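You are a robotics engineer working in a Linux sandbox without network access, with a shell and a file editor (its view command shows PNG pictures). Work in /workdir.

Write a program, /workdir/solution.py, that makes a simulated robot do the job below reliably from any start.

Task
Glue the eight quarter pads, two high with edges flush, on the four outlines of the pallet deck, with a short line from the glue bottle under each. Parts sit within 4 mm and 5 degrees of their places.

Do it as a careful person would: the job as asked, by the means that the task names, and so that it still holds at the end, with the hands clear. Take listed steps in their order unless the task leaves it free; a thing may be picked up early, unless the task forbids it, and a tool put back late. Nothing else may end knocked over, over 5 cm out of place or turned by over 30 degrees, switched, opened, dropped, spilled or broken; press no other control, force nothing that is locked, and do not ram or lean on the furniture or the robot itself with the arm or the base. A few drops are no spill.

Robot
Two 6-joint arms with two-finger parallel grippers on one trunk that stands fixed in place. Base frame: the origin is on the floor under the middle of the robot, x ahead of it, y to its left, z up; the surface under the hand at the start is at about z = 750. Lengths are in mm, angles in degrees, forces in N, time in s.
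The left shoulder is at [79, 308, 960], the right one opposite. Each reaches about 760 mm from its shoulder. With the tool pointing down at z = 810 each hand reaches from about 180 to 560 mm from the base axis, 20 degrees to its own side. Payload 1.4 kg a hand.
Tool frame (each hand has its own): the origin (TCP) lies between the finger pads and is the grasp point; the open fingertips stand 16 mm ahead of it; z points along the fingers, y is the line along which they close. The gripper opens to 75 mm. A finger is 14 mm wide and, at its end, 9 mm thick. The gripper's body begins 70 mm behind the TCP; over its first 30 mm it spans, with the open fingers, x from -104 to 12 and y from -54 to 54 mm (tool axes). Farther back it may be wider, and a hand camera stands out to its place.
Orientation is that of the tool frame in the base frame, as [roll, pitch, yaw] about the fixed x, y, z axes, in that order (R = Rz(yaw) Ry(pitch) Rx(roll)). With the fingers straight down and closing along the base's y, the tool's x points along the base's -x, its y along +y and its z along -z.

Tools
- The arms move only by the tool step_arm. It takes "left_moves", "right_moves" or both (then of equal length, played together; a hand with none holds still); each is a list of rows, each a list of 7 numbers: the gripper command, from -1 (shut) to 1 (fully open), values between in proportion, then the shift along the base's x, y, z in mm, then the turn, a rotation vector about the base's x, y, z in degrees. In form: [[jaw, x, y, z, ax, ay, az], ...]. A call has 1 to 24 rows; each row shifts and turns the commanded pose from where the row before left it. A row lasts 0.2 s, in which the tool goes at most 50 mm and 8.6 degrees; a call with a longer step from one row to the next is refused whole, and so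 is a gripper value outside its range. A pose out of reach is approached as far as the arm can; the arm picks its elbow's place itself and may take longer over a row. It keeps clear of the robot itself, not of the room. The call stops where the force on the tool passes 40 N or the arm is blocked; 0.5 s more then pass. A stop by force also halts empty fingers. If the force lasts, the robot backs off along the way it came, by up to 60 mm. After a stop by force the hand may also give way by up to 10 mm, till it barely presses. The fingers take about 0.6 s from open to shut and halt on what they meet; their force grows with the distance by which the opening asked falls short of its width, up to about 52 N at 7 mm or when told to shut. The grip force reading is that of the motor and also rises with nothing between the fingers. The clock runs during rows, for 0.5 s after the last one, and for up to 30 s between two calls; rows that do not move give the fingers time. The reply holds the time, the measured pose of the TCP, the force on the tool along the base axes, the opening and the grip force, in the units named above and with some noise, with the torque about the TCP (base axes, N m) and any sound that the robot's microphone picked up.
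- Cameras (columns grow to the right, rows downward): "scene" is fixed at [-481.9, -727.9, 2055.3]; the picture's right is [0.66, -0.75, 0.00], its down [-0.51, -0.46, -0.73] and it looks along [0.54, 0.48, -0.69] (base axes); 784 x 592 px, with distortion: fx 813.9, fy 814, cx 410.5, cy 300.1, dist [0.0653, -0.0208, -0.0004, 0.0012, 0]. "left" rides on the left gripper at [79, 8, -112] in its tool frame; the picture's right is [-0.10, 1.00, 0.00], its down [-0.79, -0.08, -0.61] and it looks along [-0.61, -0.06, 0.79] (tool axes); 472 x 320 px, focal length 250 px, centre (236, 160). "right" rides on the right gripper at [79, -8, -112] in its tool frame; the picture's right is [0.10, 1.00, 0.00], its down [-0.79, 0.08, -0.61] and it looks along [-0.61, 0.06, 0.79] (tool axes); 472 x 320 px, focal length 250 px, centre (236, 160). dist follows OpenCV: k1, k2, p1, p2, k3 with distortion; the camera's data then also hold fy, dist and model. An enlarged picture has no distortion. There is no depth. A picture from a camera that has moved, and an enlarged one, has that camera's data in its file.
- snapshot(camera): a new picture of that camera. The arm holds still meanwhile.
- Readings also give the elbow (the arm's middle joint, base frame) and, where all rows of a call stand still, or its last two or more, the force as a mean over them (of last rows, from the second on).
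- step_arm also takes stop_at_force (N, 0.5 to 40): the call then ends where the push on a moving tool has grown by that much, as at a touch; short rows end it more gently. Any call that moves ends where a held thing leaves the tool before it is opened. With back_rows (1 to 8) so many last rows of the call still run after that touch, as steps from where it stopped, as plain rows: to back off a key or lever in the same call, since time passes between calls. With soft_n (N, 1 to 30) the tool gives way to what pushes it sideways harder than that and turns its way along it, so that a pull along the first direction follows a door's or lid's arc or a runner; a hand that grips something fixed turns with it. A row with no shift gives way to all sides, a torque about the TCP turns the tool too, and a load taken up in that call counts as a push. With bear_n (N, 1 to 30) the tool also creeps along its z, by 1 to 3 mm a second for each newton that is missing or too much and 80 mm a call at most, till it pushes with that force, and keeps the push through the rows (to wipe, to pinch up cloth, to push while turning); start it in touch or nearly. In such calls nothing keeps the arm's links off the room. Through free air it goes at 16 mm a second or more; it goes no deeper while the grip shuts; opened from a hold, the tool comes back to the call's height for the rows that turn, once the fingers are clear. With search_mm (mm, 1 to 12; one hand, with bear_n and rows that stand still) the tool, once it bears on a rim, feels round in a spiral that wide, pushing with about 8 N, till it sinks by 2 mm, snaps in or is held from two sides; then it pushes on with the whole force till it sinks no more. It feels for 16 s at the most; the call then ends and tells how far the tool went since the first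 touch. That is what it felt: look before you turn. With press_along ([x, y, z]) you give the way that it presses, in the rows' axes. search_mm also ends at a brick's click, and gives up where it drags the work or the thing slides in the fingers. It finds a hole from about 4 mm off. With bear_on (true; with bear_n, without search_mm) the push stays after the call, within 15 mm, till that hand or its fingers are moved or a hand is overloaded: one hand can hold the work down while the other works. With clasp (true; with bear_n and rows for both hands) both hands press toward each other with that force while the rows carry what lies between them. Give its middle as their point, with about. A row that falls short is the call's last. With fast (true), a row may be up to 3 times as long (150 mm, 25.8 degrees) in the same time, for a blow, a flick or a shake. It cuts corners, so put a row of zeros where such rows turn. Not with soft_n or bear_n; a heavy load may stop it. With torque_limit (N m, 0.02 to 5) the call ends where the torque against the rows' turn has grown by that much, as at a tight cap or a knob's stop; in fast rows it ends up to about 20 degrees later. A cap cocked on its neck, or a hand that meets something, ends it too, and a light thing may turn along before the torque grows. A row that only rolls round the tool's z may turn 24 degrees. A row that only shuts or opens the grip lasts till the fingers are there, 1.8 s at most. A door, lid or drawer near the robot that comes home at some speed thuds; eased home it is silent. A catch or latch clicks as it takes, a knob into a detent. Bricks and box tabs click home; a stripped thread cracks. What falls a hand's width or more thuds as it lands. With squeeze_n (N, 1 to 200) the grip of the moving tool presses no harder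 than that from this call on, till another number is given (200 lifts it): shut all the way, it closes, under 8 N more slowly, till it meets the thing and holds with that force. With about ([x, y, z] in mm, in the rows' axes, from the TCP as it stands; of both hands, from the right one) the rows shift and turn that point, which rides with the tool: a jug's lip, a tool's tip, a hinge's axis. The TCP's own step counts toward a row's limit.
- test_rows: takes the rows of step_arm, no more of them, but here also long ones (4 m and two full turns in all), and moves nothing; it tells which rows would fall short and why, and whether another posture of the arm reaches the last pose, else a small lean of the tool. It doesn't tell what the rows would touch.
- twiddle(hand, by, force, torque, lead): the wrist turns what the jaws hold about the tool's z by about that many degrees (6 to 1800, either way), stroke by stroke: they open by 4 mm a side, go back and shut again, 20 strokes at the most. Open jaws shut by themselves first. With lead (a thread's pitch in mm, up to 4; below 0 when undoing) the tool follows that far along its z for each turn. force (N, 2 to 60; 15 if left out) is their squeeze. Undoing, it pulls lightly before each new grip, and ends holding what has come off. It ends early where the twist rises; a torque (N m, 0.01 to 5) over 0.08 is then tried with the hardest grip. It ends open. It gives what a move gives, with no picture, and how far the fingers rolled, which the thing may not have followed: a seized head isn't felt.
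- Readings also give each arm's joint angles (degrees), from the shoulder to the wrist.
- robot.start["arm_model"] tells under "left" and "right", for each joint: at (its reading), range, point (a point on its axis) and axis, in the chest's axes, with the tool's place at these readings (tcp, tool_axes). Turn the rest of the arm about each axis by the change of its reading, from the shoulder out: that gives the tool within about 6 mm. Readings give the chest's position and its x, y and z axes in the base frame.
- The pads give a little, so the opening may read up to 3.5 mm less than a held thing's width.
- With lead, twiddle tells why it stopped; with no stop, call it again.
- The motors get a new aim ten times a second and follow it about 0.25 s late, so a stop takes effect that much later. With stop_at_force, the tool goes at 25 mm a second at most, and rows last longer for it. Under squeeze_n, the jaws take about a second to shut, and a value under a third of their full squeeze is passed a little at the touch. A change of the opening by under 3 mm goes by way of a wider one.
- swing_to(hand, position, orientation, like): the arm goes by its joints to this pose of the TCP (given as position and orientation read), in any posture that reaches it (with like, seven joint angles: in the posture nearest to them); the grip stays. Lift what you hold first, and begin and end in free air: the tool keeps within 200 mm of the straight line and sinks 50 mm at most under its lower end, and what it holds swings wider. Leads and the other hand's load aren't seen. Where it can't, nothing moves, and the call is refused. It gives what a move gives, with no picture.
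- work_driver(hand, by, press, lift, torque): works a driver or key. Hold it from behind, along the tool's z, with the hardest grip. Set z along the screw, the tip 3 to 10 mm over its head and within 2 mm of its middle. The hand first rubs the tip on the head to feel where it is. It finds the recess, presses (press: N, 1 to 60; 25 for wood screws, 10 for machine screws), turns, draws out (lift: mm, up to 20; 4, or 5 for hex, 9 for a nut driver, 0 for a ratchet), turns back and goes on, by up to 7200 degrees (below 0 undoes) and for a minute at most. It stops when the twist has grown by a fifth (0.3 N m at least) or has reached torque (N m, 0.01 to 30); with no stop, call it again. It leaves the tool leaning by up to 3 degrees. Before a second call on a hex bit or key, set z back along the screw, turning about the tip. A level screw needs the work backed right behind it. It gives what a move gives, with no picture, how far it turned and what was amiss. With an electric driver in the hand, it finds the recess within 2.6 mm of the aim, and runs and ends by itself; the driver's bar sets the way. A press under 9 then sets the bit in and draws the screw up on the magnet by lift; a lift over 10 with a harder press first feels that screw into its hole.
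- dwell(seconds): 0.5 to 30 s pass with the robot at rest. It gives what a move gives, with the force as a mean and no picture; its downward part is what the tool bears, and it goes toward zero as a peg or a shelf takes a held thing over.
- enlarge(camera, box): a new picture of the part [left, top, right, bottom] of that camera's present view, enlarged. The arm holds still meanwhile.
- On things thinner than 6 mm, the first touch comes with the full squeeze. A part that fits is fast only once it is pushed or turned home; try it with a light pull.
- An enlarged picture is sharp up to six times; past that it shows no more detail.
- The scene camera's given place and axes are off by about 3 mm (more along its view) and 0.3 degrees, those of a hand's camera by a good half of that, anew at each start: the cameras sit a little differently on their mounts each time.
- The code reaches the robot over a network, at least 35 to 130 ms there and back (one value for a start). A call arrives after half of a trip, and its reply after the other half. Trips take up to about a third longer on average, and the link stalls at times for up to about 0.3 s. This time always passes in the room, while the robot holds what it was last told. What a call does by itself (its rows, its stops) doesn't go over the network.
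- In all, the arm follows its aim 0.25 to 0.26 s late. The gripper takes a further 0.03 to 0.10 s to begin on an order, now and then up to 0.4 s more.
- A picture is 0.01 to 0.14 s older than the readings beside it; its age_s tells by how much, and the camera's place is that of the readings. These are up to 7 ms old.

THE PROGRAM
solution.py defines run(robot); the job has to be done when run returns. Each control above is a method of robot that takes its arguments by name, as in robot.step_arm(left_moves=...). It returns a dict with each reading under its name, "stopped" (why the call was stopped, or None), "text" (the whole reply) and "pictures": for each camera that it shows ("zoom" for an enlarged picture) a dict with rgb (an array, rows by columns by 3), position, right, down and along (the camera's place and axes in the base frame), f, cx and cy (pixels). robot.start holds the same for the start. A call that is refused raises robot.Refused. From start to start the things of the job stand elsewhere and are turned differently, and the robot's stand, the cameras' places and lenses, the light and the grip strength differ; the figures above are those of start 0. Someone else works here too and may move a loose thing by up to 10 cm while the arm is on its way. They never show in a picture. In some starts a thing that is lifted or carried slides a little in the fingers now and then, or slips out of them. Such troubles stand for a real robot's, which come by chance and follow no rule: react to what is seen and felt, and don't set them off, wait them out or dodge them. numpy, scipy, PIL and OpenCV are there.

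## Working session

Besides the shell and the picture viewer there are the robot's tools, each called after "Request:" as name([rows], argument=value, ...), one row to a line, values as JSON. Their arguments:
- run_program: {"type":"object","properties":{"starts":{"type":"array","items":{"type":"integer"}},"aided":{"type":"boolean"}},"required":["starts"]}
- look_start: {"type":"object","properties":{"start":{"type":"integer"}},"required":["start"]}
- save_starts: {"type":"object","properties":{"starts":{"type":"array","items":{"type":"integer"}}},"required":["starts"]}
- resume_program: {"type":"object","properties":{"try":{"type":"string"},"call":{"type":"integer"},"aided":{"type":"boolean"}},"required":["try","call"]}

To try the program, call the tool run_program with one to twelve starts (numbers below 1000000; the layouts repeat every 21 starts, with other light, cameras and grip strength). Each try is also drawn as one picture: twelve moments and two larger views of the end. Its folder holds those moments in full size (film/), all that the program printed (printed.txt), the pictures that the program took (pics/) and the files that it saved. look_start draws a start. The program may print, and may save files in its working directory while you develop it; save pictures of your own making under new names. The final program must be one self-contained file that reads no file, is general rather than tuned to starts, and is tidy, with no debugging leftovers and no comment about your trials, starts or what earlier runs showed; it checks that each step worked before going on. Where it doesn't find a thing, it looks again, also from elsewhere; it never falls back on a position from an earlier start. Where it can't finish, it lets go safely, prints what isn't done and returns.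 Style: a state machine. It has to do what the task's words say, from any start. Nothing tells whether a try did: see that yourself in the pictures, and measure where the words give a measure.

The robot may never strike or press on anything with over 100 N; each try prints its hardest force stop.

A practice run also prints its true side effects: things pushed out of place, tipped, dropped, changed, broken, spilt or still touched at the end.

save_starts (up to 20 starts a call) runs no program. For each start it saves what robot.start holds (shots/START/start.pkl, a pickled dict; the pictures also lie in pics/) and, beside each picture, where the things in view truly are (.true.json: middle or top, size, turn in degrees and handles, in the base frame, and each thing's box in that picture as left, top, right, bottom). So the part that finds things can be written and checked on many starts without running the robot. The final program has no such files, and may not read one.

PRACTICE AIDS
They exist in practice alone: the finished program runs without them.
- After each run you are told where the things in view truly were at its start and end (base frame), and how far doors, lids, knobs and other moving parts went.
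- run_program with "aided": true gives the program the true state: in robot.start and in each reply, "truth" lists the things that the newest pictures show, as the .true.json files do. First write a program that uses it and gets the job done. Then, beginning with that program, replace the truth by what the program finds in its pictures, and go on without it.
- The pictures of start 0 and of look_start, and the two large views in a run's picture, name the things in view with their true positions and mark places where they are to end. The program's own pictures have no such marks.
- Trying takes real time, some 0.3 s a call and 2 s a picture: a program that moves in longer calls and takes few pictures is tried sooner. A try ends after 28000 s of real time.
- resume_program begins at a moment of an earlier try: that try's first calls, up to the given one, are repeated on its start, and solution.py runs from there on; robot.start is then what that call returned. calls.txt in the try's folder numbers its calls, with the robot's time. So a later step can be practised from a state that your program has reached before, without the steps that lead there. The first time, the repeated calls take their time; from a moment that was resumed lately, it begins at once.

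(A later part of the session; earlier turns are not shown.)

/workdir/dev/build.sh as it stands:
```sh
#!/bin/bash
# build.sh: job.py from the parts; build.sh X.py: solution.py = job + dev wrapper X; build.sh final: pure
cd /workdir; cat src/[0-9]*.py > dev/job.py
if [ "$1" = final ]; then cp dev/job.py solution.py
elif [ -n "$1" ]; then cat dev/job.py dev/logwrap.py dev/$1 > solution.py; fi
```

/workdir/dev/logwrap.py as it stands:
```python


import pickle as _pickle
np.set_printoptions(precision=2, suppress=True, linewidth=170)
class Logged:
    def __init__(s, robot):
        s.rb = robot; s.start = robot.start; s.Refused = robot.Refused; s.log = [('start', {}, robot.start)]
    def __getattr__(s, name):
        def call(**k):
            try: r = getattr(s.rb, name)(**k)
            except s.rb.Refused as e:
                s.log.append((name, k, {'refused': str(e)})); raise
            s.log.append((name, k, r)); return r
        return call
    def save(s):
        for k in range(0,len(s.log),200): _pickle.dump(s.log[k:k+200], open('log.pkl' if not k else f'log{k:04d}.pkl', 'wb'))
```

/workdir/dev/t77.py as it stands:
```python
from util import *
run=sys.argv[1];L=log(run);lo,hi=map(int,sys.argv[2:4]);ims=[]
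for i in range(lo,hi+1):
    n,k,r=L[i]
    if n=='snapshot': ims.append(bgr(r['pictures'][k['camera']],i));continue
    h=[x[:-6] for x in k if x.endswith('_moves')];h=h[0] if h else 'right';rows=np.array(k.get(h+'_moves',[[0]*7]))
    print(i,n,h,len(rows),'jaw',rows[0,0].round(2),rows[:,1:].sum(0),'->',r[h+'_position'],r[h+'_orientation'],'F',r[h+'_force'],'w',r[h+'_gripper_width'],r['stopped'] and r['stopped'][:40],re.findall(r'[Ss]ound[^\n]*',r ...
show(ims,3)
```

Request:
run_program(starts=[138,139])

```text
start 138: the program ran to its end; ended at 1143 s after 620 calls; force stops 0; side effects: none; picture: runs/057_start138/film.png
truly, at the start (base frame, mm): quarter pad middle [402.0, -309.0, 765.0], turned 160.0 degrees; quarter pad middle [433.0, 403.0, 765.0], turned -75.0 degrees; quarter pad middle [389.0, -188.0, 765.0], turned 88.0 degrees; quarter pad middle [548.0, 300.0, 765.0], turned -40.0 degrees; quarter pad middle [577.0, -231.0, 765.0], turned -134.0 degrees; quarter pad middle [668.0, 345.0, 765.0], turned 107.0 degrees; quarter pad middle [759.0, -145.0, 765.0], turned -148.0 degrees; quarter pad middle [666.0, 95.0, 765.0], turned -73.0 degrees; short wall middle [364.0, 605.0, 808.0], turned -90.0 degrees; short wall middle [397.0, 605.0, 808.0], turned -90.0 degrees; white divider middle [430.0, 605.0, 800.0], turned -90.0 degrees; long wall middle [463.0, 605.0, 808.0], turned -90.0 degrees; long wall middle [496.0, 605.0, 808.0], turned -90.0 degrees; corner protector middle [495.0, -502.0, 830.0], turned 10.0 degrees; corner post middle [595.0, 540.0, 821.0], turned 180.0 degrees; corner post middle [595.0, 600.0, 821.0], turned 90.0 degrees
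truly, at the end (base frame, mm): quarter pad middle [404.0, -17.0, 820.0], turned -90.0 degrees; quarter pad middle [527.0, 157.0, 788.0], turned 90.0 degrees; quarter pad middle [404.0, -18.0, 789.0], turned 90.0 degrees; quarter pad middle [406.0, 158.0, 789.0], turned -90.0 degrees; quarter pad middle [527.0, -19.0, 789.0], turned -90.0 degrees; quarter pad middle [405.0, 158.0, 819.0], turned -90.0 degrees; quarter pad middle [527.0, -18.0, 819.0], turned -90.0 degrees; quarter pad middle [527.0, 157.0, 818.0], turned 90.0 degrees; short wall middle [364.0, 605.0, 808.0], turned -90.0 degrees; short wall middle [397.0, 605.0, 808.0], turned -90.0 degrees; white divider middle [430.0, 605.0, 800.0], turned -90.0 degrees; corner protector middle [495.0, -502.0, 830.0], turned 10.0 degrees; long wall middle [463.0, 605.0, 808.0], turned -90.0 degrees; long wall middle [496.0, 605.0, 808.0], turned -90.0 degrees
All eight pads are glued on.
cpu 109 time 1143

start 139: the program ran to its end; ended at 1033 s after 594 calls; force stops 0; side effects: none; picture: runs/057_start139/film.png
truly, at the start (base frame, mm): quarter pad middle [389.0, -256.0, 765.0], turned 164.0 degrees; quarter pad middle [323.0, 408.0, 765.0], turned 98.0 degrees; quarter pad middle [364.0, -111.0, 765.0], turned 63.0 degrees; quarter pad middle [411.0, 394.0, 765.0], turned -92.0 degrees; quarter pad middle [604.0, -227.0, 765.0], turned 29.0 degrees; quarter pad middle [493.0, 389.0, 765.0], turned -84.0 degrees; quarter pad middle [609.0, -66.0, 765.0], turned -87.0 degrees; quarter pad middle [508.0, 489.0, 765.0], turned 1.0 degrees; short wall middle [314.0, 655.0, 808.0], turned -90.0 degrees; short wall middle [347.0, 655.0, 808.0], turned -90.0 degrees; corner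 protector middle [445.0, -452.0, 830.0], turned 10.0 degrees; white divider middle [380.0, 655.0, 800.0], turned -90.0 degrees; long wall middle [413.0, 655.0, 808.0], turned -90.0 degrees; long wall middle [446.0, 655.0, 808.0], turned -90.0 degrees; corner post middle [545.0, 590.0, 821.0], turned 180.0 degrees; pallet deck middle [415.0, 120.0, 765.0], turned -90.0 degrees
truly, at the end (base frame, mm): quarter pad middle [355.0, 34.0, 820.0], turned -90.0 degrees; quarter pad middle [355.0, 209.0, 788.0], turned -90.0 degrees; quarter pad middle [355.0, 32.0, 789.0], turned 90.0 degrees; quarter pad middle [477.0, 208.0, 788.0], turned 90.0 degrees; quarter pad middle [478.0, 32.0, 788.0], turned 90.0 degrees; quarter pad middle [355.0, 209.0, 819.0], turned 90.0 degrees; quarter pad middle [478.0, 31.0, 818.0], turned -90.0 degrees; quarter pad middle [477.0, 208.0, 819.0], turned 90.0 degrees; short wall middle [314.0, 655.0, 808.0], turned -90.0 degrees; short wall middle [347.0, 655.0, 808.0], turned -90.0 degrees; corner protector middle [445.0, -452.0, 830.0], turned 10.0 degrees; white divider middle [380.0, 655.0, 800.0], turned -90.0 degrees; long wall middle [413.0, 655.0, 808.0], turned -90.0 degrees; long wall middle [446.0, 655.0, 808.0], turned -90.0 degrees; skew-cut single-ply offcut middle [572.0, -642.0, 925.0], turned 51.0 degrees; corner post middle [545.0, 590.0, 821.0], turned 180.0 degrees
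All eight pads are glued on.
cpu 89 time 1033
```

```bash
cd /workdir/runs; grep -h -B1 -A1 'waited\|CAME\|free\|trouble' 057_start13*/trace.txt | grep -v '^--\|== ' | cut -c1-140
```

```text
 290.3 #135   sight [-0.5  1.3  0.  -0.   0.  -0. ] 69 70 err [-0.15  0.47 -1.26  0.18 -0.04 -0.  ]
 299.2 #136 waited
 302.3 #140   CAME 71 71
 362.7 #177   sight [ 1.   0.3 -0.5  0.   0.1  0. ] 140 141 err [ 0.63 -0.57  0.21 -0.02 -0.19  0.39]
 364.1 #179   free 65 160
 426.6 #223   sight [-0.   0.1 -0.2 -0.  -0.  -0. ] 117 117 err [ 0.18  1.17 -0.05  0.3  -0.17 -0.31]
 435.6 #224 waited
 437.6 #227   CAME 96 97
 539.7 #288   sight [ 2.  -0.1  1.4 -0.3  0.1  0.2] 80 85 err [-1.31  0.62 -1.64 -0.1   0.79 -0.32]
 542.2 #291   free 72 94
 807.5 #433   sight [-0.6  0.1  1.7 -0.1  0.1  0.1] 73 83 err [ 0.15  0.07 -0.68  0.71  0.16 -0.17]
 816.6 #434 waited
 819.6 #438   CAME 74 84
 881.7 #474   sight [-1.4  0.6 -0.1  0.  -0.   0.3] 106 109 err [ 0.97  0.73 -0.3  -0.09 -0.08 -0.49]
 884.0 #477   free 26 91
 939.6 #514   sight [ 0.4 -0.4  0.2 -0.  -0.   0. ] 76 81 err [ 0.89 -0.17  0.64 -0.   -0.59  0.2 ]
 948.7 #515 waited
 951.7 #519   CAME 50 50
1093.3 #597   sight [-0.1  1.2  0.2  0.1  0.   0.1] 85 87 err [-0.07  1.4  -1.28  0.59 -0.02  0.27]
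1095.8 #600   free 53 87
 265.1 #128   sight [ 0.6  0.6 -0.   0.   0.   0.1] 107 107 err [ 0.41 -0.34 -0.42  0.31  0.18 -0.23]
 274.0 #129 waited
 278.1 #134   CAME 107 107
 332.2 #167   sight [ 1.2  0.8  0.1 -0.   0.1 -0. ] 122 125 err [ 1.47 -1.64  0.16 -0.07 -0.18  0.19]
 335.5 #171   free 22 124
 395.4 #211   sight [-0.6  0.1 -0.1 -0.  -0.  -0.1] 74 76 err [-0.4   0.31 -0.52  0.69  0.37 -0.1 ]
 404.4 #212 waited
 406.4 #215   CAME 51 55
 508.3 #277   sight [ 2.8  0.1  0.3  0.   0.  -0. ] 81 83 err [ 0.52  0.05  0.08 -0.24  0.28  0.03]
 510.7 #280   free 35 71
 706.1 #394   sight [-0.5  1.7  0.1 -0.   0.   0.1] 57 77 err [ 0.27 -1.47  1.04 -0.41  0.61 -0.18]
 715.2 #395 waited
 717.2 #398   free 47 69
 784.7 #445   sight [-0.7  0.2  0.2  0.  -0.  -0.3] 104 112 err [ 0.17 -0.18  0.11 -0.21  0.06  0.01]
 786.2 #447   free 31 82
 845.9 #487   sight [ 1.   0.1  0.1 -0.   0.  -0.2] 72 76 err [ 1.71 -1.71  1.   -0.47 -0.29 -0.18]
 855.0 #488 waited
 858.0 #492   CAME 64 64
 989.6 #575   sight [-1.2  0.4  0.3  0.  -0.  -0.1] 72 72 err [-0.31  0.08 -0.14  0.15 -0.12  0.17]
 992.2 #578   free 39 72
```

```bash
cd /workdir/runs; grep -A10 '#395 waited' 057_start139/trace.txt | cut -c1-140; cd ../dev; python t77.py 057_start139 391 410 | cut -c1-170
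```

```text
 715.2 #395 waited
 717.2 #398   free 47 69
 717.2 #398 == lower_pad right
 722.7 #404   sight [ 1.2  2.2  0.1 -0.   0.   0.1] 61 89 err [ 2.09 -1.25  3.9  -0.67  0.31  0.2 ]
 729.7 #411   sight [-0.5  1.1 -0.1 -0.   0.   0.1] 56 80 err [-1.01 -1.19  0.96 -0.47  0.87  0.16]
 729.7 #411 == fix_pad right
 743.4 #416 laid 1 [ 1.01  1.19 45.    0.    0.    0.16]
 743.4 #416 == check_pad right
 743.4 #417   sight [ 1.1 -0.7  1.   0.1  0.3 -0.4] 110 130 err 
 743.4 #417 == pick left [491. 387.] t-0 b-0 r0 y-0 -> 2 2
 761.4 #426 == gauge_pad left
391 step_arm right 2 jaw -1.0 [-1.8  -2.8  -0.9  -0.76  0.39 -0.14] -> [473.1, 38.8, 829.8] [-179.6, 29.1, -92.6] F [0.6, -0.9, 0.6] w 52.3 None []
392 step_arm right 3 jaw -1.0 [ -1.9   -0.7  -11.6   -0.44   0.93   0.06] -> [473.9, 38.2, 826.6] [-179.8, 29.0, -92.7] F [-5.8, -3.8, 1.0] w 52.3 None []
393 step_arm right 3 jaw -1.0 [-0.5  -0.4  -2.3  -0.15  0.21  0.  ] -> [474.1, 38.3, 826.7] [-179.8, 29.0, -92.7] F [1.3, 0.2, 3.5] w 52.3 None []
395 dwell right 1 jaw 0 [0 0 0 0 0 0] -> [474.0, 38.4, 826.7] [-179.8, 29.1, -92.7] F [1.4, 0.2, 2.2] w 52.3 None []
396 step_arm right 2 jaw -1.0 [ 5.6   4.   26.3   1.72 -2.39  0.  ] -> [473.8, 38.6, 828.6] [-179.8, 29.1, -92.7] F [3.6, 2.3, -2.2] w 52.3 None []
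397 step_arm right 2 jaw -1.0 [ 0.9   0.6   4.8   0.31 -0.43  0.  ] -> [475.1, 38.7, 834.1] [-179.2, 29.5, -92.5] F [5.0, 3.6, -0.4] w 52.3 None []
399 step_arm right 2 jaw -1.0 [ -4.5   -2.   -14.3   -0.83   1.56   0.69] -> [474.1, 39.5, 834.1] [-179.3, 29.7, -91.9] F [2.0, 1.4, 1.0] w 52.3 None []
400 step_arm right 2 jaw -1.0 [ 0.4  -0.2  -3.7  -0.21  0.11 -0.3 ] -> [473.3, 39.5, 832.9] [-179.5, 29.6, -92.0] F [-4.5, -2.8, -0.4] w 52.3 None []
401 step_arm right 2 jaw -1.0 [ 0.   -1.2  -3.1  -0.44  0.08 -0.11] -> [473.7, 37.3, 829.6] [-179.7, 29.1, -92.3] F [0.0, 1.8, 0.9] w 52.3 None []
402 step_arm right 2 jaw -1.0 [ 1.3   3.3   5.3   1.07 -0.41  0.22] -> [475.5, 40.3, 831.0] [-179.2, 29.7, -91.9] F [2.2, 1.1, 1.3] w 52.3 None []
403 step_arm right 2 jaw -1.0 [-3.   -2.9  -1.   -0.74  0.71 -0.06] -> [474.1, 38.7, 829.6] [-179.6, 29.4, -92.2] F [0.1, -0.3, 1.3] w 52.3 None []
405 step_arm right 2 jaw -1.0 [-0.1  -1.6  -0.5  -0.49 -0.03 -0.14] -> [473.1, 37.5, 829.4] [-179.9, 29.2, -92.4] F [1.6, 2.0, 0.4] w 52.3 None []
406 step_arm right 2 jaw -1.0 [ 1.5   0.2   0.1   0.   -0.4  -0.08] -> [472.9, 37.3, 829.0] [-179.8, 29.0, -92.3] F [-0.5, 0.6, 0.4] w 52.3 None []
407 step_arm right 2 jaw -1.0 [ 1.8   0.4   0.2   0.04 -0.45 -0.08] -> [473.1, 37.4, 829.1] [-179.7, 28.9, -92.3] F [-2.8, -0.4, 0.1] w 52.3 None []
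408 step_arm right 2 jaw -1.0 [ 0.8  -0.2   0.   -0.11 -0.21 -0.07] -> [474.1, 36.4, 829.1] [-179.6, 28.8, -92.4] F [-2.9, -3.0, -0.4] w 52.3 None []
409 step_arm right 3 jaw -1.0 [ -4.    -2.2  -11.8   -0.8    1.43   0.06] -> [473.6, 37.1, 826.7] [-179.6, 28.8, -92.3] F [-2.9, -1.5, 2.4] w 52.3 None []
410 step_arm right 3 jaw -1.0 [-0.6  -0.4  -2.5  -0.16  0.23  0.  ] -> [473.5, 37.3, 826.5] [-179.6, 28.8, -92.3] F [-0.1, -1.7, 2.9] w 52.3 None []
```

View /workdir/tmp/m.png

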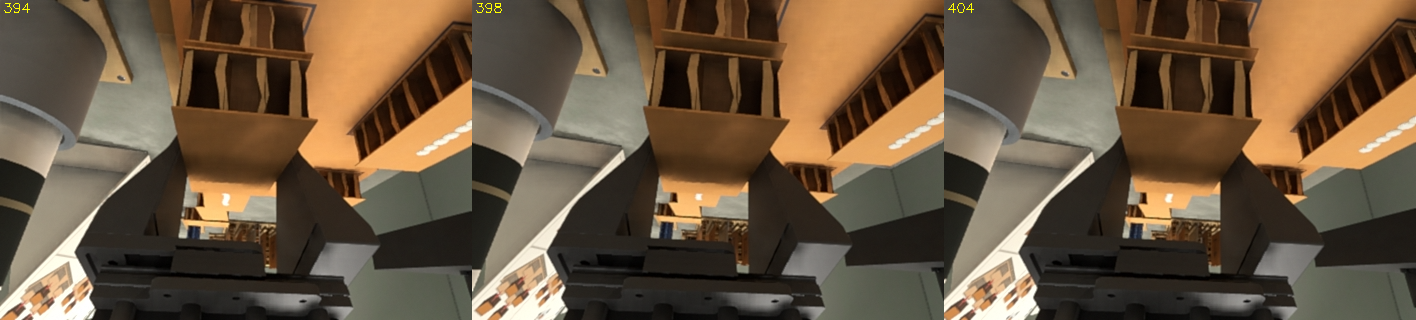

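```bash
cd /workdir/dev; ./build.sh x_run.py; cp -r ../src ../tmp/src_058
```

```text
(no output)
```

Request:
run_program(starts=[148,149,150,151,152,153,154,155,156,157,158,159])

```text
start 148: the program ran to its end; ended at 890 s after 497 calls; force stops 0; side effects: none; picture: runs/058_start148/film.png
truly, at the start (base frame, mm): quarter pad middle [310.0, -164.0, 765.0], turned -19.0 degrees; quarter pad middle [299.0, 409.0, 765.0], turned -85.0 degrees; quarter pad middle [423.0, -177.0, 765.0], turned -88.0 degrees; quarter pad middle [377.0, 374.0, 765.0], turned -86.0 degrees; quarter pad middle [534.0, -126.0, 765.0], turned -118.0 degrees; quarter pad middle [619.0, 269.0, 765.0], turned -87.0 degrees; quarter pad middle [637.0, -94.0, 765.0], turned 86.0 degrees; quarter pad middle [497.0, 416.0, 765.0], turned 115.0 degrees; short wall middle [314.0, 655.0, 808.0], turned -90.0 degrees; short wall middle [347.0, 655.0, 808.0], turned -90.0 degrees; white divider middle [380.0, 655.0, 800.0], turned -90.0 degrees; long wall middle [413.0, 655.0, 808.0], turned -90.0 degrees; long wall middle [446.0, 655.0, 808.0], turned -90.0 degrees; corner protector middle [445.0, -452.0, 830.0], turned 10.0 degrees; corner post middle [545.0, 590.0, 821.0], turned 180.0 degrees; corner post middle [545.0, 650.0, 821.0], turned 90.0 degrees
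truly, at the end (base frame, mm): quarter pad middle [356.0, 33.0, 789.0], turned 90.0 degrees; quarter pad middle [355.0, 209.0, 788.0], turned 90.0 degrees; quarter pad middle [356.0, 33.0, 819.0], turned -90.0 degrees; quarter pad middle [354.0, 209.0, 819.0], turned 90.0 degrees; quarter pad middle [478.0, 33.0, 788.0], turned -90.0 degrees; quarter pad middle [478.0, 210.0, 818.0], turned -90.0 degrees; quarter pad middle [478.0, 32.0, 819.0], turned 90.0 degrees; quarter pad middle [478.0, 209.0, 788.0], turned 90.0 degrees; short wall middle [314.0, 655.0, 808.0], turned -90.0 degrees; short wall middle [347.0, 655.0, 808.0], turned -90.0 degrees; corner protector middle [445.0, -452.0, 830.0], turned 10.0 degrees; white divider middle [380.0, 655.0, 800.0], turned -90.0 degrees; long wall middle [413.0, 655.0, 808.0], turned -90.0 degrees; long wall middle [446.0, 655.0, 808.0], turned -90.0 degrees; skew-cut single-ply offcut middle [572.0, -642.0, 925.0], turned 51.0 degrees; corner post middle [545.0, 590.0, 821.0], turned 180.0 degrees
take_bottle: the bottle doesn't sit right in the fingers
All eight pads are glued on.
cpu 81 time 890

start 149: the program ran to its end; ended at 759 s after 438 calls; force stops 0; side effects: none; picture: runs/058_start149/film.png
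truly, at the start (base frame, mm): quarter pad middle [310.0, -187.0, 765.0], turned 136.0 degrees; quarter pad middle [307.0, 505.0, 765.0], turned 40.0 degrees; quarter pad middle [423.0, -108.0, 765.0], turned -85.0 degrees; quarter pad middle [425.0, 451.0, 765.0], turned -105.0 degrees; quarter pad middle [502.0, -101.0, 765.0], turned -88.0 degrees; quarter pad middle [607.0, 195.0, 765.0], turned -67.0 degrees; quarter pad middle [614.0, -50.0, 765.0], turned -172.0 degrees; quarter pad middle [601.0, 424.0, 765.0], turned 33.0 degrees; short wall middle [314.0, 705.0, 808.0], turned -90.0 degrees; short wall middle [347.0, 705.0, 808.0], turned -90.0 degrees; white divider middle [380.0, 705.0, 800.0], turned -90.0 degrees; long wall middle [413.0, 705.0, 808.0], turned -90.0 degrees; corner protector middle [445.0, -402.0, 830.0], turned 10.0 degrees; long wall middle [446.0, 705.0, 808.0], turned -90.0 degrees; pallet deck middle [415.0, 170.0, 765.0], turned -90.0 degrees; corner post middle [545.0, 640.0, 821.0], turned 180.0 degrees
truly, at the end (base frame, mm): quarter pad middle [352.0, 83.0, 819.0], turned -90.0 degrees; quarter pad middle [476.0, 259.0, 819.0], turned -90.0 degrees; quarter pad middle [476.0, 258.0, 788.0], turned -90.0 degrees; quarter pad middle [353.0, 259.0, 789.0], turned 90.0 degrees; quarter pad middle [353.0, 83.0, 789.0], turned -90.0 degrees; quarter pad middle [477.0, 82.0, 818.0], turned -90.0 degrees; quarter pad middle [354.0, 258.0, 819.0], turned 90.0 degrees; quarter pad middle [476.0, 83.0, 788.0], turned -90.0 degrees; short wall middle [314.0, 705.0, 808.0], turned -90.0 degrees; corner protector middle [445.0, -402.0, 830.0], turned 10.0 degrees; short wall middle [347.0, 705.0, 808.0], turned -90.0 degrees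; white divider middle [380.0, 705.0, 800.0], turned -90.0 degrees; long wall middle [413.0, 705.0, 808.0], turned -90.0 degrees; long wall middle [446.0, 705.0, 808.0], turned -90.0 degrees; skew-cut single-ply offcut middle [572.0, -592.0, 925.0], turned 51.0 degrees; corner post middle [545.0, 640.0, 821.0], turned 180.0 degrees
All eight pads are glued on.
cpu 76 time 759

start 150: the program ran to its end; ended at 1077 s after 565 calls; force stops 0; side effects: none; picture: runs/058_start150/film.png
truly, at the start (base frame, mm): quarter pad middle [351.0, -212.0, 765.0], turned -87.0 degrees; quarter pad middle [382.0, 452.0, 765.0], turned 118.0 degrees; quarter pad middle [442.0, -180.0, 765.0], turned 107.0 degrees; quarter pad middle [662.0, 191.0, 765.0], turned 65.0 degrees; quarter pad middle [541.0, -122.0, 765.0], turned -88.0 degrees; quarter pad middle [507.0, 480.0, 765.0], turned 81.0 degrees; quarter pad middle [704.0, -144.0, 765.0], turned 78.0 degrees; quarter pad middle [667.0, 486.0, 765.0], turned 31.0 degrees; short wall middle [364.0, 655.0, 808.0], turned -90.0 degrees; short wall middle [397.0, 655.0, 808.0], turned -90.0 degrees; corner protector middle [495.0, -452.0, 830.0], turned 10.0 degrees; white divider middle [430.0, 655.0, 800.0], turned -90.0 degrees; long wall middle [463.0, 655.0, 808.0], turned -90.0 degrees; long wall middle [496.0, 655.0, 808.0], turned -90.0 degrees; corner post middle [595.0, 590.0, 821.0], turned 180.0 degrees; pallet deck middle [465.0, 120.0, 765.0], turned -90.0 degrees
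truly, at the end (base frame, mm): quarter pad middle [527.0, 34.0, 819.0], turned -90.0 degrees; quarter pad middle [404.0, 209.0, 788.0], turned 90.0 degrees; quarter pad middle [405.0, 33.0, 788.0], turned 90.0 degrees; quarter pad middle [404.0, 209.0, 819.0], turned -90.0 degrees; quarter pad middle [528.0, 33.0, 788.0], turned -90.0 degrees; quarter pad middle [528.0, 207.0, 789.0], turned -90.0 degrees; quarter pad middle [405.0, 32.0, 819.0], turned 90.0 degrees; quarter pad middle [528.0, 208.0, 819.0], turned 90.0 degrees; short wall middle [364.0, 655.0, 808.0], turned -90.0 degrees; short wall middle [397.0, 655.0, 808.0], turned -90.0 degrees; white divider middle [430.0, 655.0, 800.0], turned -90.0 degrees; corner protector middle [495.0, -452.0, 830.0], turned 10.0 degrees; long wall middle [463.0, 655.0, 808.0], turned -90.0 degrees; long wall middle [496.0, 655.0, 808.0], turned -90.0 degrees
All eight pads are glued on.
cpu 136 time 1077

start 151: the program ran to its end; ended at 831 s after 447 calls; force stops 0; side effects: none; picture: runs/058_start151/film.png
truly, at the start (base frame, mm): quarter pad middle [646.0, 306.0, 765.0], turned 137.0 degrees; quarter pad middle [23.0, 619.0, 765.0], turned -43.0 degrees; quarter pad middle [547.0, 155.0, 765.0], turned -82.0 degrees; quarter pad middle [88.0, 496.0, 765.0], turned -90.0 degrees; quarter pad middle [434.0, 128.0, 765.0], turned -52.0 degrees; quarter pad middle [215.0, 758.0, 765.0], turned 5.0 degrees; quarter pad middle [640.0, 438.0, 765.0], turned -29.0 degrees; quarter pad middle [478.0, 603.0, 765.0], turned 97.0 degrees; pallet deck middle [315.0, 414.0, 765.0], turned -45.0 degrees; corner post middle [74.0, 837.0, 821.0], turned -135.0 degrees; foam-tipped glue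 bottle middle [506.0, 477.0, 839.0], turned -45.0 degrees; long wall middle [-65.0, 791.0, 808.0], turned -45.0 degrees; short wall middle [-112.0, 744.0, 808.0], turned -45.0 degrees; white divider middle [-88.0, 767.0, 800.0], turned -45.0 degrees; long wall middle [-42.0, 814.0, 808.0], turned -45.0 degrees; short wall middle [-135.0, 721.0, 808.0], turned -45.0 degrees
truly, at the end (base frame, mm): quarter pad middle [334.0, 309.0, 818.0], turned 135.0 degrees; quarter pad middle [422.0, 396.0, 789.0], turned 136.0 degrees; quarter pad middle [333.0, 308.0, 788.0], turned 135.0 degrees; quarter pad middle [210.0, 433.0, 788.0], turned 135.0 degrees; quarter pad middle [296.0, 520.0, 789.0], turned 136.0 degrees; quarter pad middle [422.0, 395.0, 819.0], turned -45.0 degrees; quarter pad middle [295.0, 520.0, 819.0], turned 135.0 degrees; quarter pad middle [210.0, 435.0, 818.0], turned -45.0 degrees; pallet deck middle [315.0, 415.0, 765.0], turned -45.0 degrees; foam-tipped glue bottle middle [503.0, 476.0, 839.0], turned -44.0 degrees; corner post middle [74.0, 837.0, 821.0], turned -135.0 degrees; long wall middle [-65.0, 791.0, 808.0], turned -45.0 degrees; long wall middle [-42.0, 814.0, 808.0], turned -45.0 degrees; short wall middle [-112.0, 744.0, 808.0], turned -45.0 degrees; white divider middle [-88.0, 767.0, 800.0], turned -45.0 degrees; short wall middle [-135.0, 721.0, 808.0], turned -45.0 degrees
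All eight pads are glued on.
cpu 93 time 831

start 152: the program ran to its end; ended at 886 s after 486 calls; force stops 0; side effects: none; picture: runs/058_start152/film.png
truly, at the start (base frame, mm): quarter pad middle [326.0, -95.0, 765.0], turned -95.0 degrees; quarter pad middle [301.0, 478.0, 765.0], turned -55.0 degrees; quarter pad middle [405.0, -49.0, 765.0], turned -92.0 degrees; quarter pad middle [405.0, 458.0, 765.0], turned -96.0 degrees; quarter pad middle [500.0, -33.0, 765.0], turned -114.0 degrees; quarter pad middle [492.0, 491.0, 765.0], turned -79.0 degrees; quarter pad middle [687.0, 4.0, 765.0], turned 171.0 degrees; quarter pad middle [616.0, 464.0, 765.0], turned -96.0 degrees; corner protector middle [445.0, -352.0, 830.0], turned 10.0 degrees; short wall middle [314.0, 755.0, 808.0], turned -90.0 degrees; short wall middle [347.0, 755.0, 808.0], turned -90.0 degrees; white divider middle [380.0, 755.0, 800.0], turned -90.0 degrees; long wall middle [413.0, 755.0, 808.0], turned -90.0 degrees; pallet deck middle [415.0, 220.0, 765.0], turned -90.0 degrees; long wall middle [446.0, 755.0, 808.0], turned -90.0 degrees; corner post middle [545.0, 690.0, 821.0], turned 180.0 degrees
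truly, at the end (base frame, mm): quarter pad middle [355.0, 132.0, 788.0], turned -90.0 degrees; quarter pad middle [478.0, 308.0, 789.0], turned 90.0 degrees; quarter pad middle [478.0, 131.0, 789.0], turned -90.0 degrees; quarter pad middle [478.0, 309.0, 819.0], turned 90.0 degrees; quarter pad middle [356.0, 132.0, 819.0], turned -90.0 degrees; quarter pad middle [355.0, 309.0, 788.0], turned 90.0 degrees; quarter pad middle [479.0, 131.0, 819.0], turned 90.0 degrees; quarter pad middle [356.0, 308.0, 819.0], turned 90.0 degrees; corner protector middle [445.0, -352.0, 830.0], turned 10.0 degrees; white divider middle [380.0, 755.0, 800.0], turned -90.0 degrees; long wall middle [413.0, 755.0, 808.0], turned -90.0 degrees; long wall middle [446.0, 755.0, 808.0], turned -90.0 degrees; skew-cut single-ply offcut middle [572.0, -542.0, 925.0], turned 51.0 degrees
All eight pads are glued on.
cpu 92 time 886

start 153: the program ran to its end; ended at 939 s after 523 calls; force stops 1, the hardest at 40 N; side effects: none; picture: runs/058_start153/film.png
truly, at the start (base frame, mm): quarter pad middle [283.0, -62.0, 765.0], turned -94.0 degrees; quarter pad middle [312.0, 444.0, 765.0], turned -119.0 degrees; quarter pad middle [438.0, -122.0, 765.0], turned -61.0 degrees; quarter pad middle [414.0, 444.0, 765.0], turned -90.0 degrees; quarter pad middle [649.0, -170.0, 765.0], turned 66.0 degrees; quarter pad middle [498.0, 528.0, 765.0], turned -80.0 degrees; quarter pad middle [686.0, -8.0, 765.0], turned -103.0 degrees; quarter pad middle [599.0, 462.0, 765.0], turned -89.0 degrees; short wall middle [314.0, 705.0, 808.0], turned -90.0 degrees; short wall middle [347.0, 705.0, 808.0], turned -90.0 degrees; white divider middle [380.0, 705.0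, 800.0], turned -90.0 degrees; long wall middle [413.0, 705.0, 808.0], turned -90.0 degrees; long wall middle [446.0, 705.0, 808.0], turned -90.0 degrees; corner protector middle [445.0, -402.0, 830.0], turned 10.0 degrees; corner post middle [545.0, 640.0, 821.0], turned 180.0 degrees; pallet deck middle [415.0, 170.0, 765.0], turned -90.0 degrees
truly, at the end (base frame, mm): quarter pad middle [476.0, 82.0, 788.0], turned -90.0 degrees; quarter pad middle [355.0, 259.0, 818.0], turned 90.0 degrees; quarter pad middle [354.0, 83.0, 788.0], turned 90.0 degrees; quarter pad middle [355.0, 259.0, 788.0], turned 90.0 degrees; quarter pad middle [355.0, 82.0, 818.0], turned -90.0 degrees; quarter pad middle [478.0, 260.0, 789.0], turned 90.0 degrees; quarter pad middle [478.0, 84.0, 820.0], turned 90.0 degrees; quarter pad middle [477.0, 259.0, 819.0], turned -90.0 degrees; short wall middle [314.0, 705.0, 808.0], turned -90.0 degrees; corner protector middle [445.0, -402.0, 830.0], turned 10.0 degrees; short wall middle [347.0, 705.0, 808.0], turned -90.0 degrees; white divider middle [380.0, 705.0, 800.0], turned -90.0 degrees; long wall middle [413.0, 705.0, 808.0], turned -90.0 degrees; long wall middle [446.0, 705.0, 808.0], turned -90.0 degrees; skew-cut single-ply offcut middle [572.0, -592.0, 925.0], turned 51.0 degrees; corner post middle [545.0, 640.0, 821.0], turned 180.0 degrees
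set_down: the right arm was stopped: stopped in row 1 (right hand): the force on the tool passed its limit at 40 N (the readings are from after the stop); the commanded pose is now the measured one
All eight pads are glued on.
cpu 90 time 939

start 154: the program ran to its end; ended at 1011 s after 581 calls; force stops 1, the hardest at 40 N; side effects: none; picture: runs/058_start154/film.png
truly, at the start (base frame, mm): quarter pad middle [422.0, 112.0, 765.0], turned 148.0 degrees; quarter pad middle [48.0, 481.0, 765.0], turned 149.0 degrees; quarter pad middle [593.0, 127.0, 765.0], turned -141.0 degrees; quarter pad middle [104.0, 554.0, 765.0], turned -39.0 degrees; quarter pad middle [553.0, 241.0, 765.0], turned -36.0 degrees; quarter pad middle [260.0, 598.0, 765.0], turned 7.0 degrees; quarter pad middle [560.0, 526.0, 765.0], turned -37.0 degrees; quarter pad middle [385.0, 554.0, 765.0], turned -138.0 degrees; corner post middle [74.0, 766.0, 821.0], turned -135.0 degrees; pallet deck middle [315.0, 343.0, 765.0], turned -45.0 degrees; long wall middle [-42.0, 743.0, 808.0], turned -45.0 degrees; long wall middle [-65.0, 720.0, 808.0], turned -45.0 degrees; corner post middle [31.0, 810.0, 821.0], turned 135.0 degrees; white divider middle [-88.0, 697.0, 800.0], turned -45.0 degrees; short wall middle [-135.0, 650.0, 808.0], turned -45.0 degrees; leaflet middle [409.0, 780.0, 883.0], turned -47.0 degrees
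truly, at the end (base frame, mm): quarter pad middle [348.0, 256.0, 792.0], turned 129.0 degrees; quarter pad middle [231.0, 389.0, 821.0], turned -50.0 degrees; quarter pad middle [442.0, 333.0, 831.0], turned 129.0 degrees; quarter pad middle [332.0, 470.0, 800.0], turned 129.0 degrees; quarter pad middle [331.0, 470.0, 831.0], turned -51.0 degrees; quarter pad middle [346.0, 254.0, 822.0], turned -51.0 degrees; quarter pad middle [235.0, 392.0, 792.0], turned -51.0 degrees; quarter pad middle [443.0, 334.0, 800.0], turned 130.0 degrees; pallet deck middle [340.0, 363.0, 773.0], turned -51.0 degrees; corner post middle [74.0, 766.0, 821.0], turned -135.0 degrees; foam-tipped glue bottle middle [504.0, 405.0, 839.0], turned -46.0 degrees; leaflet middle [409.0, 780.0, 883.0], turned -47.0 degrees; long wall middle [-42.0, 743.0, 808.0], turned -45.0 degrees; long wall middle [-65.0, 720.0, 808.0], turned -45.0 degrees; corner post middle [31.0, 810.0, 821.0], turned 135.0 degrees; white divider middle [-88.0, 697.0, 800.0], turned -45.0 degrees
take_bottle: the bottle doesn't sit right in the fingers
bring_pad: the left arm was stopped: stopped in row 19 (left hand): the held thing left the tool; the commanded pose is now the measured one
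A pad has fallen on the glue and sticks 2 mm and 0 degrees off its place.
take_bottle: the bottle doesn't sit right in the fingers
return_bottle: the left arm was stopped: stopped in row 9 (left hand): the force on the tool passed its limit at 40 N (the readings are from after the stop); the commanded pose is now the measured one
pick: the fingers don't get down
All eight pads are glued on.
cpu 91 time 1011

start 155: the program ran to its end; ended at 857 s after 435 calls; force stops 0; side effects: none; picture: runs/058_start155/film.png
truly, at the start (base frame, mm): quarter pad middle [360.0, -286.0, 765.0], turned 21.0 degrees; quarter pad middle [357.0, 260.0, 765.0], turned 56.0 degrees; quarter pad middle [465.0, -266.0, 765.0], turned -85.0 degrees; quarter pad middle [493.0, 265.0, 765.0], turned -118.0 degrees; quarter pad middle [561.0, -244.0, 765.0], turned -70.0 degrees; quarter pad middle [620.0, 282.0, 765.0], turned -137.0 degrees; quarter pad middle [676.0, -210.0, 765.0], turned 131.0 degrees; quarter pad middle [651.0, 114.0, 765.0], turned -14.0 degrees; pallet deck middle [465.0, 20.0, 765.0], turned -90.0 degrees; corner protector middle [495.0, -552.0, 830.0], turned 10.0 degrees; foam-tipped glue bottle middle [645.0, -70.0, 839.0], turned -90.0 degrees
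truly, at the end (base frame, mm): quarter pad middle [403.0, -69.0, 788.0], turned 90.0 degrees; quarter pad middle [402.0, 108.0, 788.0], turned -90.0 degrees; quarter pad middle [403.0, -68.0, 819.0], turned 90.0 degrees; quarter pad middle [402.0, 107.0, 818.0], turned 90.0 degrees; quarter pad middle [525.0, -69.0, 789.0], turned 90.0 degrees; quarter pad middle [526.0, 108.0, 788.0], turned 90.0 degrees; quarter pad middle [526.0, -69.0, 818.0], turned -90.0 degrees; quarter pad middle [525.0, 107.0, 819.0], turned -90.0 degrees; short wall middle [364.0, 555.0, 808.0], turned -90.0 degrees; short wall middle [397.0, 555.0, 808.0], turned -90.0 degrees; white divider middle [430.0, 555.0, 800.0], turned -90.0 degrees; corner protector middle [495.0, -552.0, 830.0], turned 10.0 degrees; long wall middle [463.0, 555.0, 808.0], turned -90.0 degrees; long wall middle [496.0, 555.0, 808.0], turned -90.0 degrees
All eight pads are glued on.
cpu 94 time 857

start 156: the program ran to its end; ended at 1067 s after 588 calls; force stops 0; side effects: none; picture: runs/058_start156/film.png
truly, at the start (base frame, mm): quarter pad middle [374.0, 134.0, 765.0], turned 170.0 degrees; quarter pad middle [39.0, 506.0, 765.0], turned -167.0 degrees; quarter pad middle [493.0, 167.0, 765.0], turned -32.0 degrees; quarter pad middle [93.0, 613.0, 765.0], turned -58.0 degrees; quarter pad middle [528.0, 245.0, 765.0], turned -45.0 degrees; quarter pad middle [316.0, 593.0, 765.0], turned -61.0 degrees; quarter pad middle [564.0, 532.0, 765.0], turned 23.0 degrees; quarter pad middle [156.0, 717.0, 765.0], turned -41.0 degrees; corner post middle [39.0, 802.0, 821.0], turned -135.0 degrees; long wall middle [-100.0, 755.0, 808.0], turned -45.0 degrees; long wall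 middle [-77.0, 779.0, 808.0], turned -45.0 degrees; short wall middle [-147.0, 709.0, 808.0], turned -45.0 degrees; white divider middle [-124.0, 732.0, 800.0], turned -45.0 degrees; short wall middle [-170.0, 685.0, 808.0], turned -45.0 degrees; pallet deck middle [279.0, 378.0, 765.0], turned -45.0 degrees; corner post middle [-32.0, 888.0, 821.0], turned 45.0 degrees
truly, at the end (base frame, mm): quarter pad middle [303.0, 507.0, 800.0], turned -52.0 degrees; quarter pad middle [316.0, 294.0, 792.0], turned 129.0 degrees; quarter pad middle [412.0, 370.0, 801.0], turned -51.0 degrees; quarter pad middle [301.0, 507.0, 831.0], turned -51.0 degrees; quarter pad middle [208.0, 430.0, 792.0], turned -52.0 degrees; quarter pad middle [315.0, 292.0, 822.0], turned 128.0 degrees; quarter pad middle [205.0, 430.0, 822.0], turned 129.0 degrees; quarter pad middle [412.0, 368.0, 832.0], turned 128.0 degrees; pallet deck middle [311.0, 401.0, 773.0], turned -52.0 degrees; foam-tipped glue bottle middle [468.0, 441.0, 839.0], turned -37.0 degrees; leaflet middle [359.0, 812.0, 883.0], turned -36.0 degrees; corner post middle [39.0, 802.0, 821.0], turned -135.0 degrees; long wall middle [-77.0, 779.0, 808.0], turned -45.0 degrees; long wall middle [-100.0, 755.0, 808.0], turned -45.0 degrees; white divider middle [-124.0, 732.0, 800.0], turned -45.0 degrees; short wall middle [-147.0, 709.0, 808.0], turned -45.0 degrees
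take_bottle: the bottle doesn't sit right in the fingers
lower_pad: the hand bears on something
lower_pad: the hand bears on something
set_down: the left arm was stopped: stopped in row 14 (left hand): the held thing left the tool; the commanded pose is now the measured one
All eight pads are glued on.
cpu 97 time 1067

start 157: the program ran to its end; ended at 1050 s after 561 calls; force stops 0; side effects: none; picture: runs/058_start157/film.png
truly, at the start (base frame, mm): quarter pad middle [394.0, -283.0, 765.0], turned -179.0 degrees; quarter pad middle [382.0, 416.0, 765.0], turned 89.0 degrees; quarter pad middle [482.0, -171.0, 765.0], turned -178.0 degrees; quarter pad middle [475.0, 370.0, 765.0], turned -101.0 degrees; quarter pad middle [552.0, -271.0, 765.0], turned 1.0 degrees; quarter pad middle [656.0, 320.0, 765.0], turned -102.0 degrees; quarter pad middle [648.0, -140.0, 765.0], turned 175.0 degrees; quarter pad middle [673.0, 116.0, 765.0], turned -145.0 degrees; short wall middle [364.0, 605.0, 808.0], turned -90.0 degrees; short wall middle [397.0, 605.0, 808.0], turned -90.0 degrees; white divider middle [430.0, 605.0, 800.0], turned -90.0 degrees; long wall middle [463.0, 605.0, 808.0], turned -90.0 degrees; long wall middle [496.0, 605.0, 808.0], turned -90.0 degrees; corner protector middle [495.0, -502.0, 830.0], turned 10.0 degrees; corner post middle [595.0, 540.0, 821.0], turned 180.0 degrees; corner post middle [595.0, 600.0, 821.0], turned 90.0 degrees
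truly, at the end (base frame, mm): quarter pad middle [404.0, -17.0, 789.0], turned -90.0 degrees; quarter pad middle [529.0, 160.0, 788.0], turned -90.0 degrees; quarter pad middle [403.0, -18.0, 819.0], turned -90.0 degrees; quarter pad middle [405.0, 159.0, 789.0], turned 90.0 degrees; quarter pad middle [529.0, -18.0, 818.0], turned 90.0 degrees; quarter pad middle [529.0, 159.0, 819.0], turned 90.0 degrees; quarter pad middle [528.0, -17.0, 788.0], turned -90.0 degrees; quarter pad middle [406.0, 159.0, 819.0], turned 90.0 degrees; short wall middle [364.0, 605.0, 808.0], turned -90.0 degrees; short wall middle [397.0, 605.0, 808.0], turned -90.0 degrees; white divider middle [430.0, 605.0, 800.0], turned -90.0 degrees; long wall middle [463.0, 605.0, 808.0], turned -90.0 degrees; corner protector middle [495.0, -502.0, 830.0], turned 10.0 degrees; long wall middle [496.0, 605.0, 808.0], turned -90.0 degrees
All eight pads are glued on.
cpu 121 time 1050

start 158: the program ran to its end; ended at 791 s after 411 calls; force stops 0; side effects: none; picture: runs/058_start158/film.png
truly, at the start (base frame, mm): quarter pad middle [319.0, -272.0, 765.0], turned -99.0 degrees; quarter pad middle [329.0, 371.0, 765.0], turned 99.0 degrees; quarter pad middle [422.0, -178.0, 765.0], turned -89.0 degrees; quarter pad middle [420.0, 310.0, 765.0], turned -84.0 degrees; quarter pad middle [524.0, -165.0, 765.0], turned -93.0 degrees; quarter pad middle [603.0, 236.0, 765.0], turned -66.0 degrees; quarter pad middle [687.0, -168.0, 765.0], turned -95.0 degrees; quarter pad middle [572.0, 372.0, 765.0], turned -59.0 degrees; short wall middle [314.0, 605.0, 808.0], turned -90.0 degrees; short wall middle [347.0, 605.0, 808.0], turned -90.0 degrees; white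 divider middle [380.0, 605.0, 800.0], turned -90.0 degrees; long wall middle [413.0, 605.0, 808.0], turned -90.0 degrees; long wall middle [446.0, 605.0, 808.0], turned -90.0 degrees; corner post middle [545.0, 540.0, 821.0], turned 180.0 degrees; corner protector middle [445.0, -502.0, 830.0], turned 10.0 degrees; corner post middle [545.0, 600.0, 821.0], turned 90.0 degrees
truly, at the end (base frame, mm): quarter pad middle [352.0, -18.0, 819.0], turned -90.0 degrees; quarter pad middle [355.0, 159.0, 819.0], turned 90.0 degrees; quarter pad middle [352.0, -18.0, 788.0], turned -91.0 degrees; quarter pad middle [477.0, 159.0, 788.0], turned -90.0 degrees; quarter pad middle [476.0, -19.0, 788.0], turned -90.0 degrees; quarter pad middle [478.0, 159.0, 818.0], turned -90.0 degrees; quarter pad middle [476.0, -18.0, 818.0], turned -90.0 degrees; quarter pad middle [355.0, 158.0, 789.0], turned 90.0 degrees; short wall middle [314.0, 605.0, 808.0], turned -90.0 degrees; short wall middle [347.0, 605.0, 808.0], turned -90.0 degrees; white divider middle [380.0, 605.0, 800.0], turned -90.0 degrees; corner protector middle [445.0, -502.0, 830.0], turned 10.0 degrees; long wall middle [413.0, 605.0, 808.0], turned -90.0 degrees; long wall middle [446.0, 605.0, 808.0], turned -90.0 degrees; corner post middle [545.0, 540.0, 821.0], turned 180.0 degrees; corner post middle [545.0, 600.0, 821.0], turned 90.0 degrees
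All eight pads are glued on.
cpu 86 time 791

start 159: the program ran to its end; ended at 1074 s after 542 calls; force stops 0; side effects: none; picture: runs/058_start159/film.png
truly, at the start (base frame, mm): quarter pad middle [402.0, -309.0, 765.0], turned 160.0 degrees; quarter pad middle [433.0, 403.0, 765.0], turned -75.0 degrees; quarter pad middle [389.0, -188.0, 765.0], turned 88.0 degrees; quarter pad middle [548.0, 300.0, 765.0], turned -40.0 degrees; quarter pad middle [577.0, -231.0, 765.0], turned -134.0 degrees; quarter pad middle [668.0, 345.0, 765.0], turned 107.0 degrees; quarter pad middle [759.0, -145.0, 765.0], turned -148.0 degrees; quarter pad middle [666.0, 95.0, 765.0], turned -73.0 degrees; short wall middle [364.0, 605.0, 808.0], turned -90.0 degrees; short wall middle [397.0, 605.0, 808.0], turned -90.0 degrees; white divider middle [430.0, 605.0, 800.0], turned -90.0 degrees; long wall middle [463.0, 605.0, 808.0], turned -90.0 degrees; long wall middle [496.0, 605.0, 808.0], turned -90.0 degrees; corner protector middle [495.0, -502.0, 830.0], turned 10.0 degrees; corner post middle [595.0, 540.0, 821.0], turned 180.0 degrees; corner post middle [595.0, 600.0, 821.0], turned 90.0 degrees
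truly, at the end (base frame, mm): quarter pad middle [405.0, -21.0, 819.0], turned -90.0 degrees; quarter pad middle [528.0, 156.0, 789.0], turned 90.0 degrees; quarter pad middle [405.0, -21.0, 789.0], turned 90.0 degrees; quarter pad middle [405.0, 158.0, 788.0], turned -90.0 degrees; quarter pad middle [528.0, -20.0, 789.0], turned -90.0 degrees; quarter pad middle [405.0, 157.0, 818.0], turned -90.0 degrees; quarter pad middle [528.0, -20.0, 819.0], turned -90.0 degrees; quarter pad middle [528.0, 156.0, 819.0], turned 90.0 degrees; white divider middle [430.0, 605.0, 800.0], turned -90.0 degrees; corner protector middle [495.0, -502.0, 830.0], turned 10.0 degrees; long wall middle [463.0, 605.0, 808.0], turned -90.0 degrees; long wall middle [496.0, 605.0, 808.0], turned -90.0 degrees
All eight pads are glued on.
cpu 107 time 1074
```

```bash
cd /workdir/runs; grep -B4 -A2 trouble 058_start153/trace.txt | cut -c1-150; echo; grep -B5 -A3 trouble 058_start154/trace.txt | cut -c1-150; echo; grep -B6 -A3 'trouble the hand' 058_start156/trace.txt | cut -c1-150
```

```text
 768.7 #427 == check_pad left
 768.7 #428   sight [-0.5  0.1  0.1 -0.  -0.1  0. ] 156 158 err 
 768.7 #428 == pick right [636. -39.] t47 b12 r-9 y-0 -> [365. -86.] 72
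 790.7 #437 == set_down right
 799.3 #442 !! trouble the right arm was stopped: stopped in row 1 (right hand): the force on the tool passed its limit at 40 N (the readings are from
 799.3 #442 == recover right
 804.2 #445 == take_bottle left

  47.9 #19 deck [309.9  346.45 773.     0.     0.   -44.82] 7
  47.9 #19 == survey left
  74.5 #34 pads [(418, 115, 2), (553, 532, 3), (379, 559, 3), (549, 247, 4), (589, 133, 3), (251, 603, 2), (96, 558, 2), (40, 485, 2)] bottle [505.65 
  74.5 #34 == take_bottle left
  91.8 #43   hand [10.46  0.13 13.53  0.32  0.31  0.21] 40.8 (56, 64)
  91.8 #43 !! trouble the bottle doesn't sit right in the fingers
  91.8 #43 == recover left
  94.8 #45 == return_bottle left
  96.5 #47   hand [10.47  0.2  13.47  0.2   0.25  0.27] 40.8 (56, 64)
--
 236.6 #127   sight [-2.1  0.4  0.5  0.1 -0.  -0.1] 315 321 err 
 236.6 #127 == pick left [379. 559.] t10 b12 r0 y-0 -> 1 7
 248.9 #134 == gauge_pad left
 248.9 #135   hand [-1.92  0.13 -1.49  0.03 -0.06  0.4 ] 52.1 (70, 92)
 248.9 #135 == bring_pad left
 255.8 #136 !! trouble the left arm was stopped: stopped in row 19 (left hand): the held thing left the tool; the commanded pose is now the measured o
 255.8 #136 == recover left
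 261.1 #139 == seek_pad left
 273.3 #146   fallen [ 87.  63.  15.   0.  -0. 180.] [1.12 0.93 0.93 0.73 1.04 0.74]
--
 332.8 #173 laid 3 [ 0.01  0.38 15.    0.    0.    0.23]
 332.8 #173 == check_pad left
 332.8 #174   sight [-0.2  0.   0.4 -0.1 -0.1 -0.1] 170 183 err 
 332.8 #174 == take_bottle left
 344.3 #180   hand [22.09  0.85 30.44 -0.77 -0.09  0.31] 40.4 (62, 66)
 344.3 #180 !! trouble the bottle doesn't sit right in the fingers
 344.3 #180 == recover left
 347.4 #182 == return_bottle left
 349.2 #184   hand [22.16  0.9  29.9  -0.9  -0.45  0.39] 40.6 (55, 66)
--
 773.2 #424   hand [ 1.03  0.38 -1.02 -0.2   0.14  0.21] 40.7 (54, 56)
 773.2 #424 == draw_lines left
 776.2 #426   hand [ 1.16  0.38 -1.27 -0.17 -0.05  0.2 ] 40.7 (48, 56)
 791.3 #431 == return_bottle left
 794.2 #433   hand [ 0.97  0.36 -0.94 -0.14  0.18  0.18] 40.7 (54, 56)
 801.9 #437 !! trouble the left arm was stopped: stopped in row 9 (left hand): the force on the tool passed its limit at 40 N (the readings are from a
 801.9 #437 == recover left
 805.1 #439 == return_bottle left
 806.9 #441   hand [2.93 0.33 1.91 0.01 1.12 0.09] 40.7 (57, 60)
--
 851.6 #479   short 7.0 0.0 row 1: the arm would meet the robot's body
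 852.5 #480   short 7.0 0.0 row 1: the arm would meet the robot's body
 853.3 #481   short 7.0 0.0 row 1: the arm would meet the robot's body
 854.1 #482   short 6.0 0.0 row 1: the arm would meet the robot's body
 855.0 #483   short 4.0 0.0 row 1: the arm would meet the robot's body
 856.0 #484 !! trouble the fingers don't get down
 856.0 #484 == recover left
 860.8 #487 == pull left [102. 477.] 0.0 [-23.  -9.   0.] 15.0 0
 864.9 #488   RESYNC 23.3 [  4.   -7.2 -13.9  -0.7  -3.1   4.6] [-0.5 -2.1  2.8 -1.6 -1.6  0.9] [-1.6  1.   1.6 -1.6 -1.6  1.6]

 705.2 #397 == gauge_pad left
 705.2 #398   hand [ 2.51 -0.19 -0.52 -0.01 -0.48 -0.  ] 52.1 (55, 57)
 705.2 #398 == bring_pad left
 713.8 #401   sight [-1.2  0.2  0.   0.   0.  -0.1] 77 81 err [-0.25  3.1  45.49 -0.17  0.22  0.19]
 716.5 #403   sight [-1.1 -0.3  0.   0.   0.  -0.1] 47 48 err [ 3.1   7.46  5.53  2.27 -1.29  0.02]
 717.8 #404 == lower_pad left
 722.0 #408 !! trouble the hand bears on something
 722.0 #408 == recover left
 723.1 #410   sight [-1.  -0.7 -0.  -0.   0.  -0.2] 46 46 err [ 3.08  4.97  5.55  0.21 -0.42  0.36]
 726.3 #411 == set_down left
--
 752.7 #427 == gauge_pad left
 752.7 #428   hand [ 1.33 -0.21 -2.25 -0.13 -0.66  0.29] 51.9 (58, 59)
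 752.7 #428 == bring_pad left
 762.7 #431   sight [-0.4 -0.3  0.1 -0.   0.  -0.2] 69 72 err [ 0.45  3.78 42.33 -0.32 -0.13  0.31]
 765.5 #433   sight [-0.5 -0.4  0.2  0.   0.  -0.2] 48 49 err [ 4.76  7.34  7.41  2.32 -1.34 -0.19]
 767.0 #434 == lower_pad left
 769.1 #436 !! trouble the hand bears on something
 769.1 #436 == recover left
 770.2 #438   sight [-0.6 -0.5  0.1 -0.   0.  -0.2] 47 47 err [ 4.19  6.86  7.27  1.2  -0.66 -0.14]
 773.5 #439 == set_down left
```

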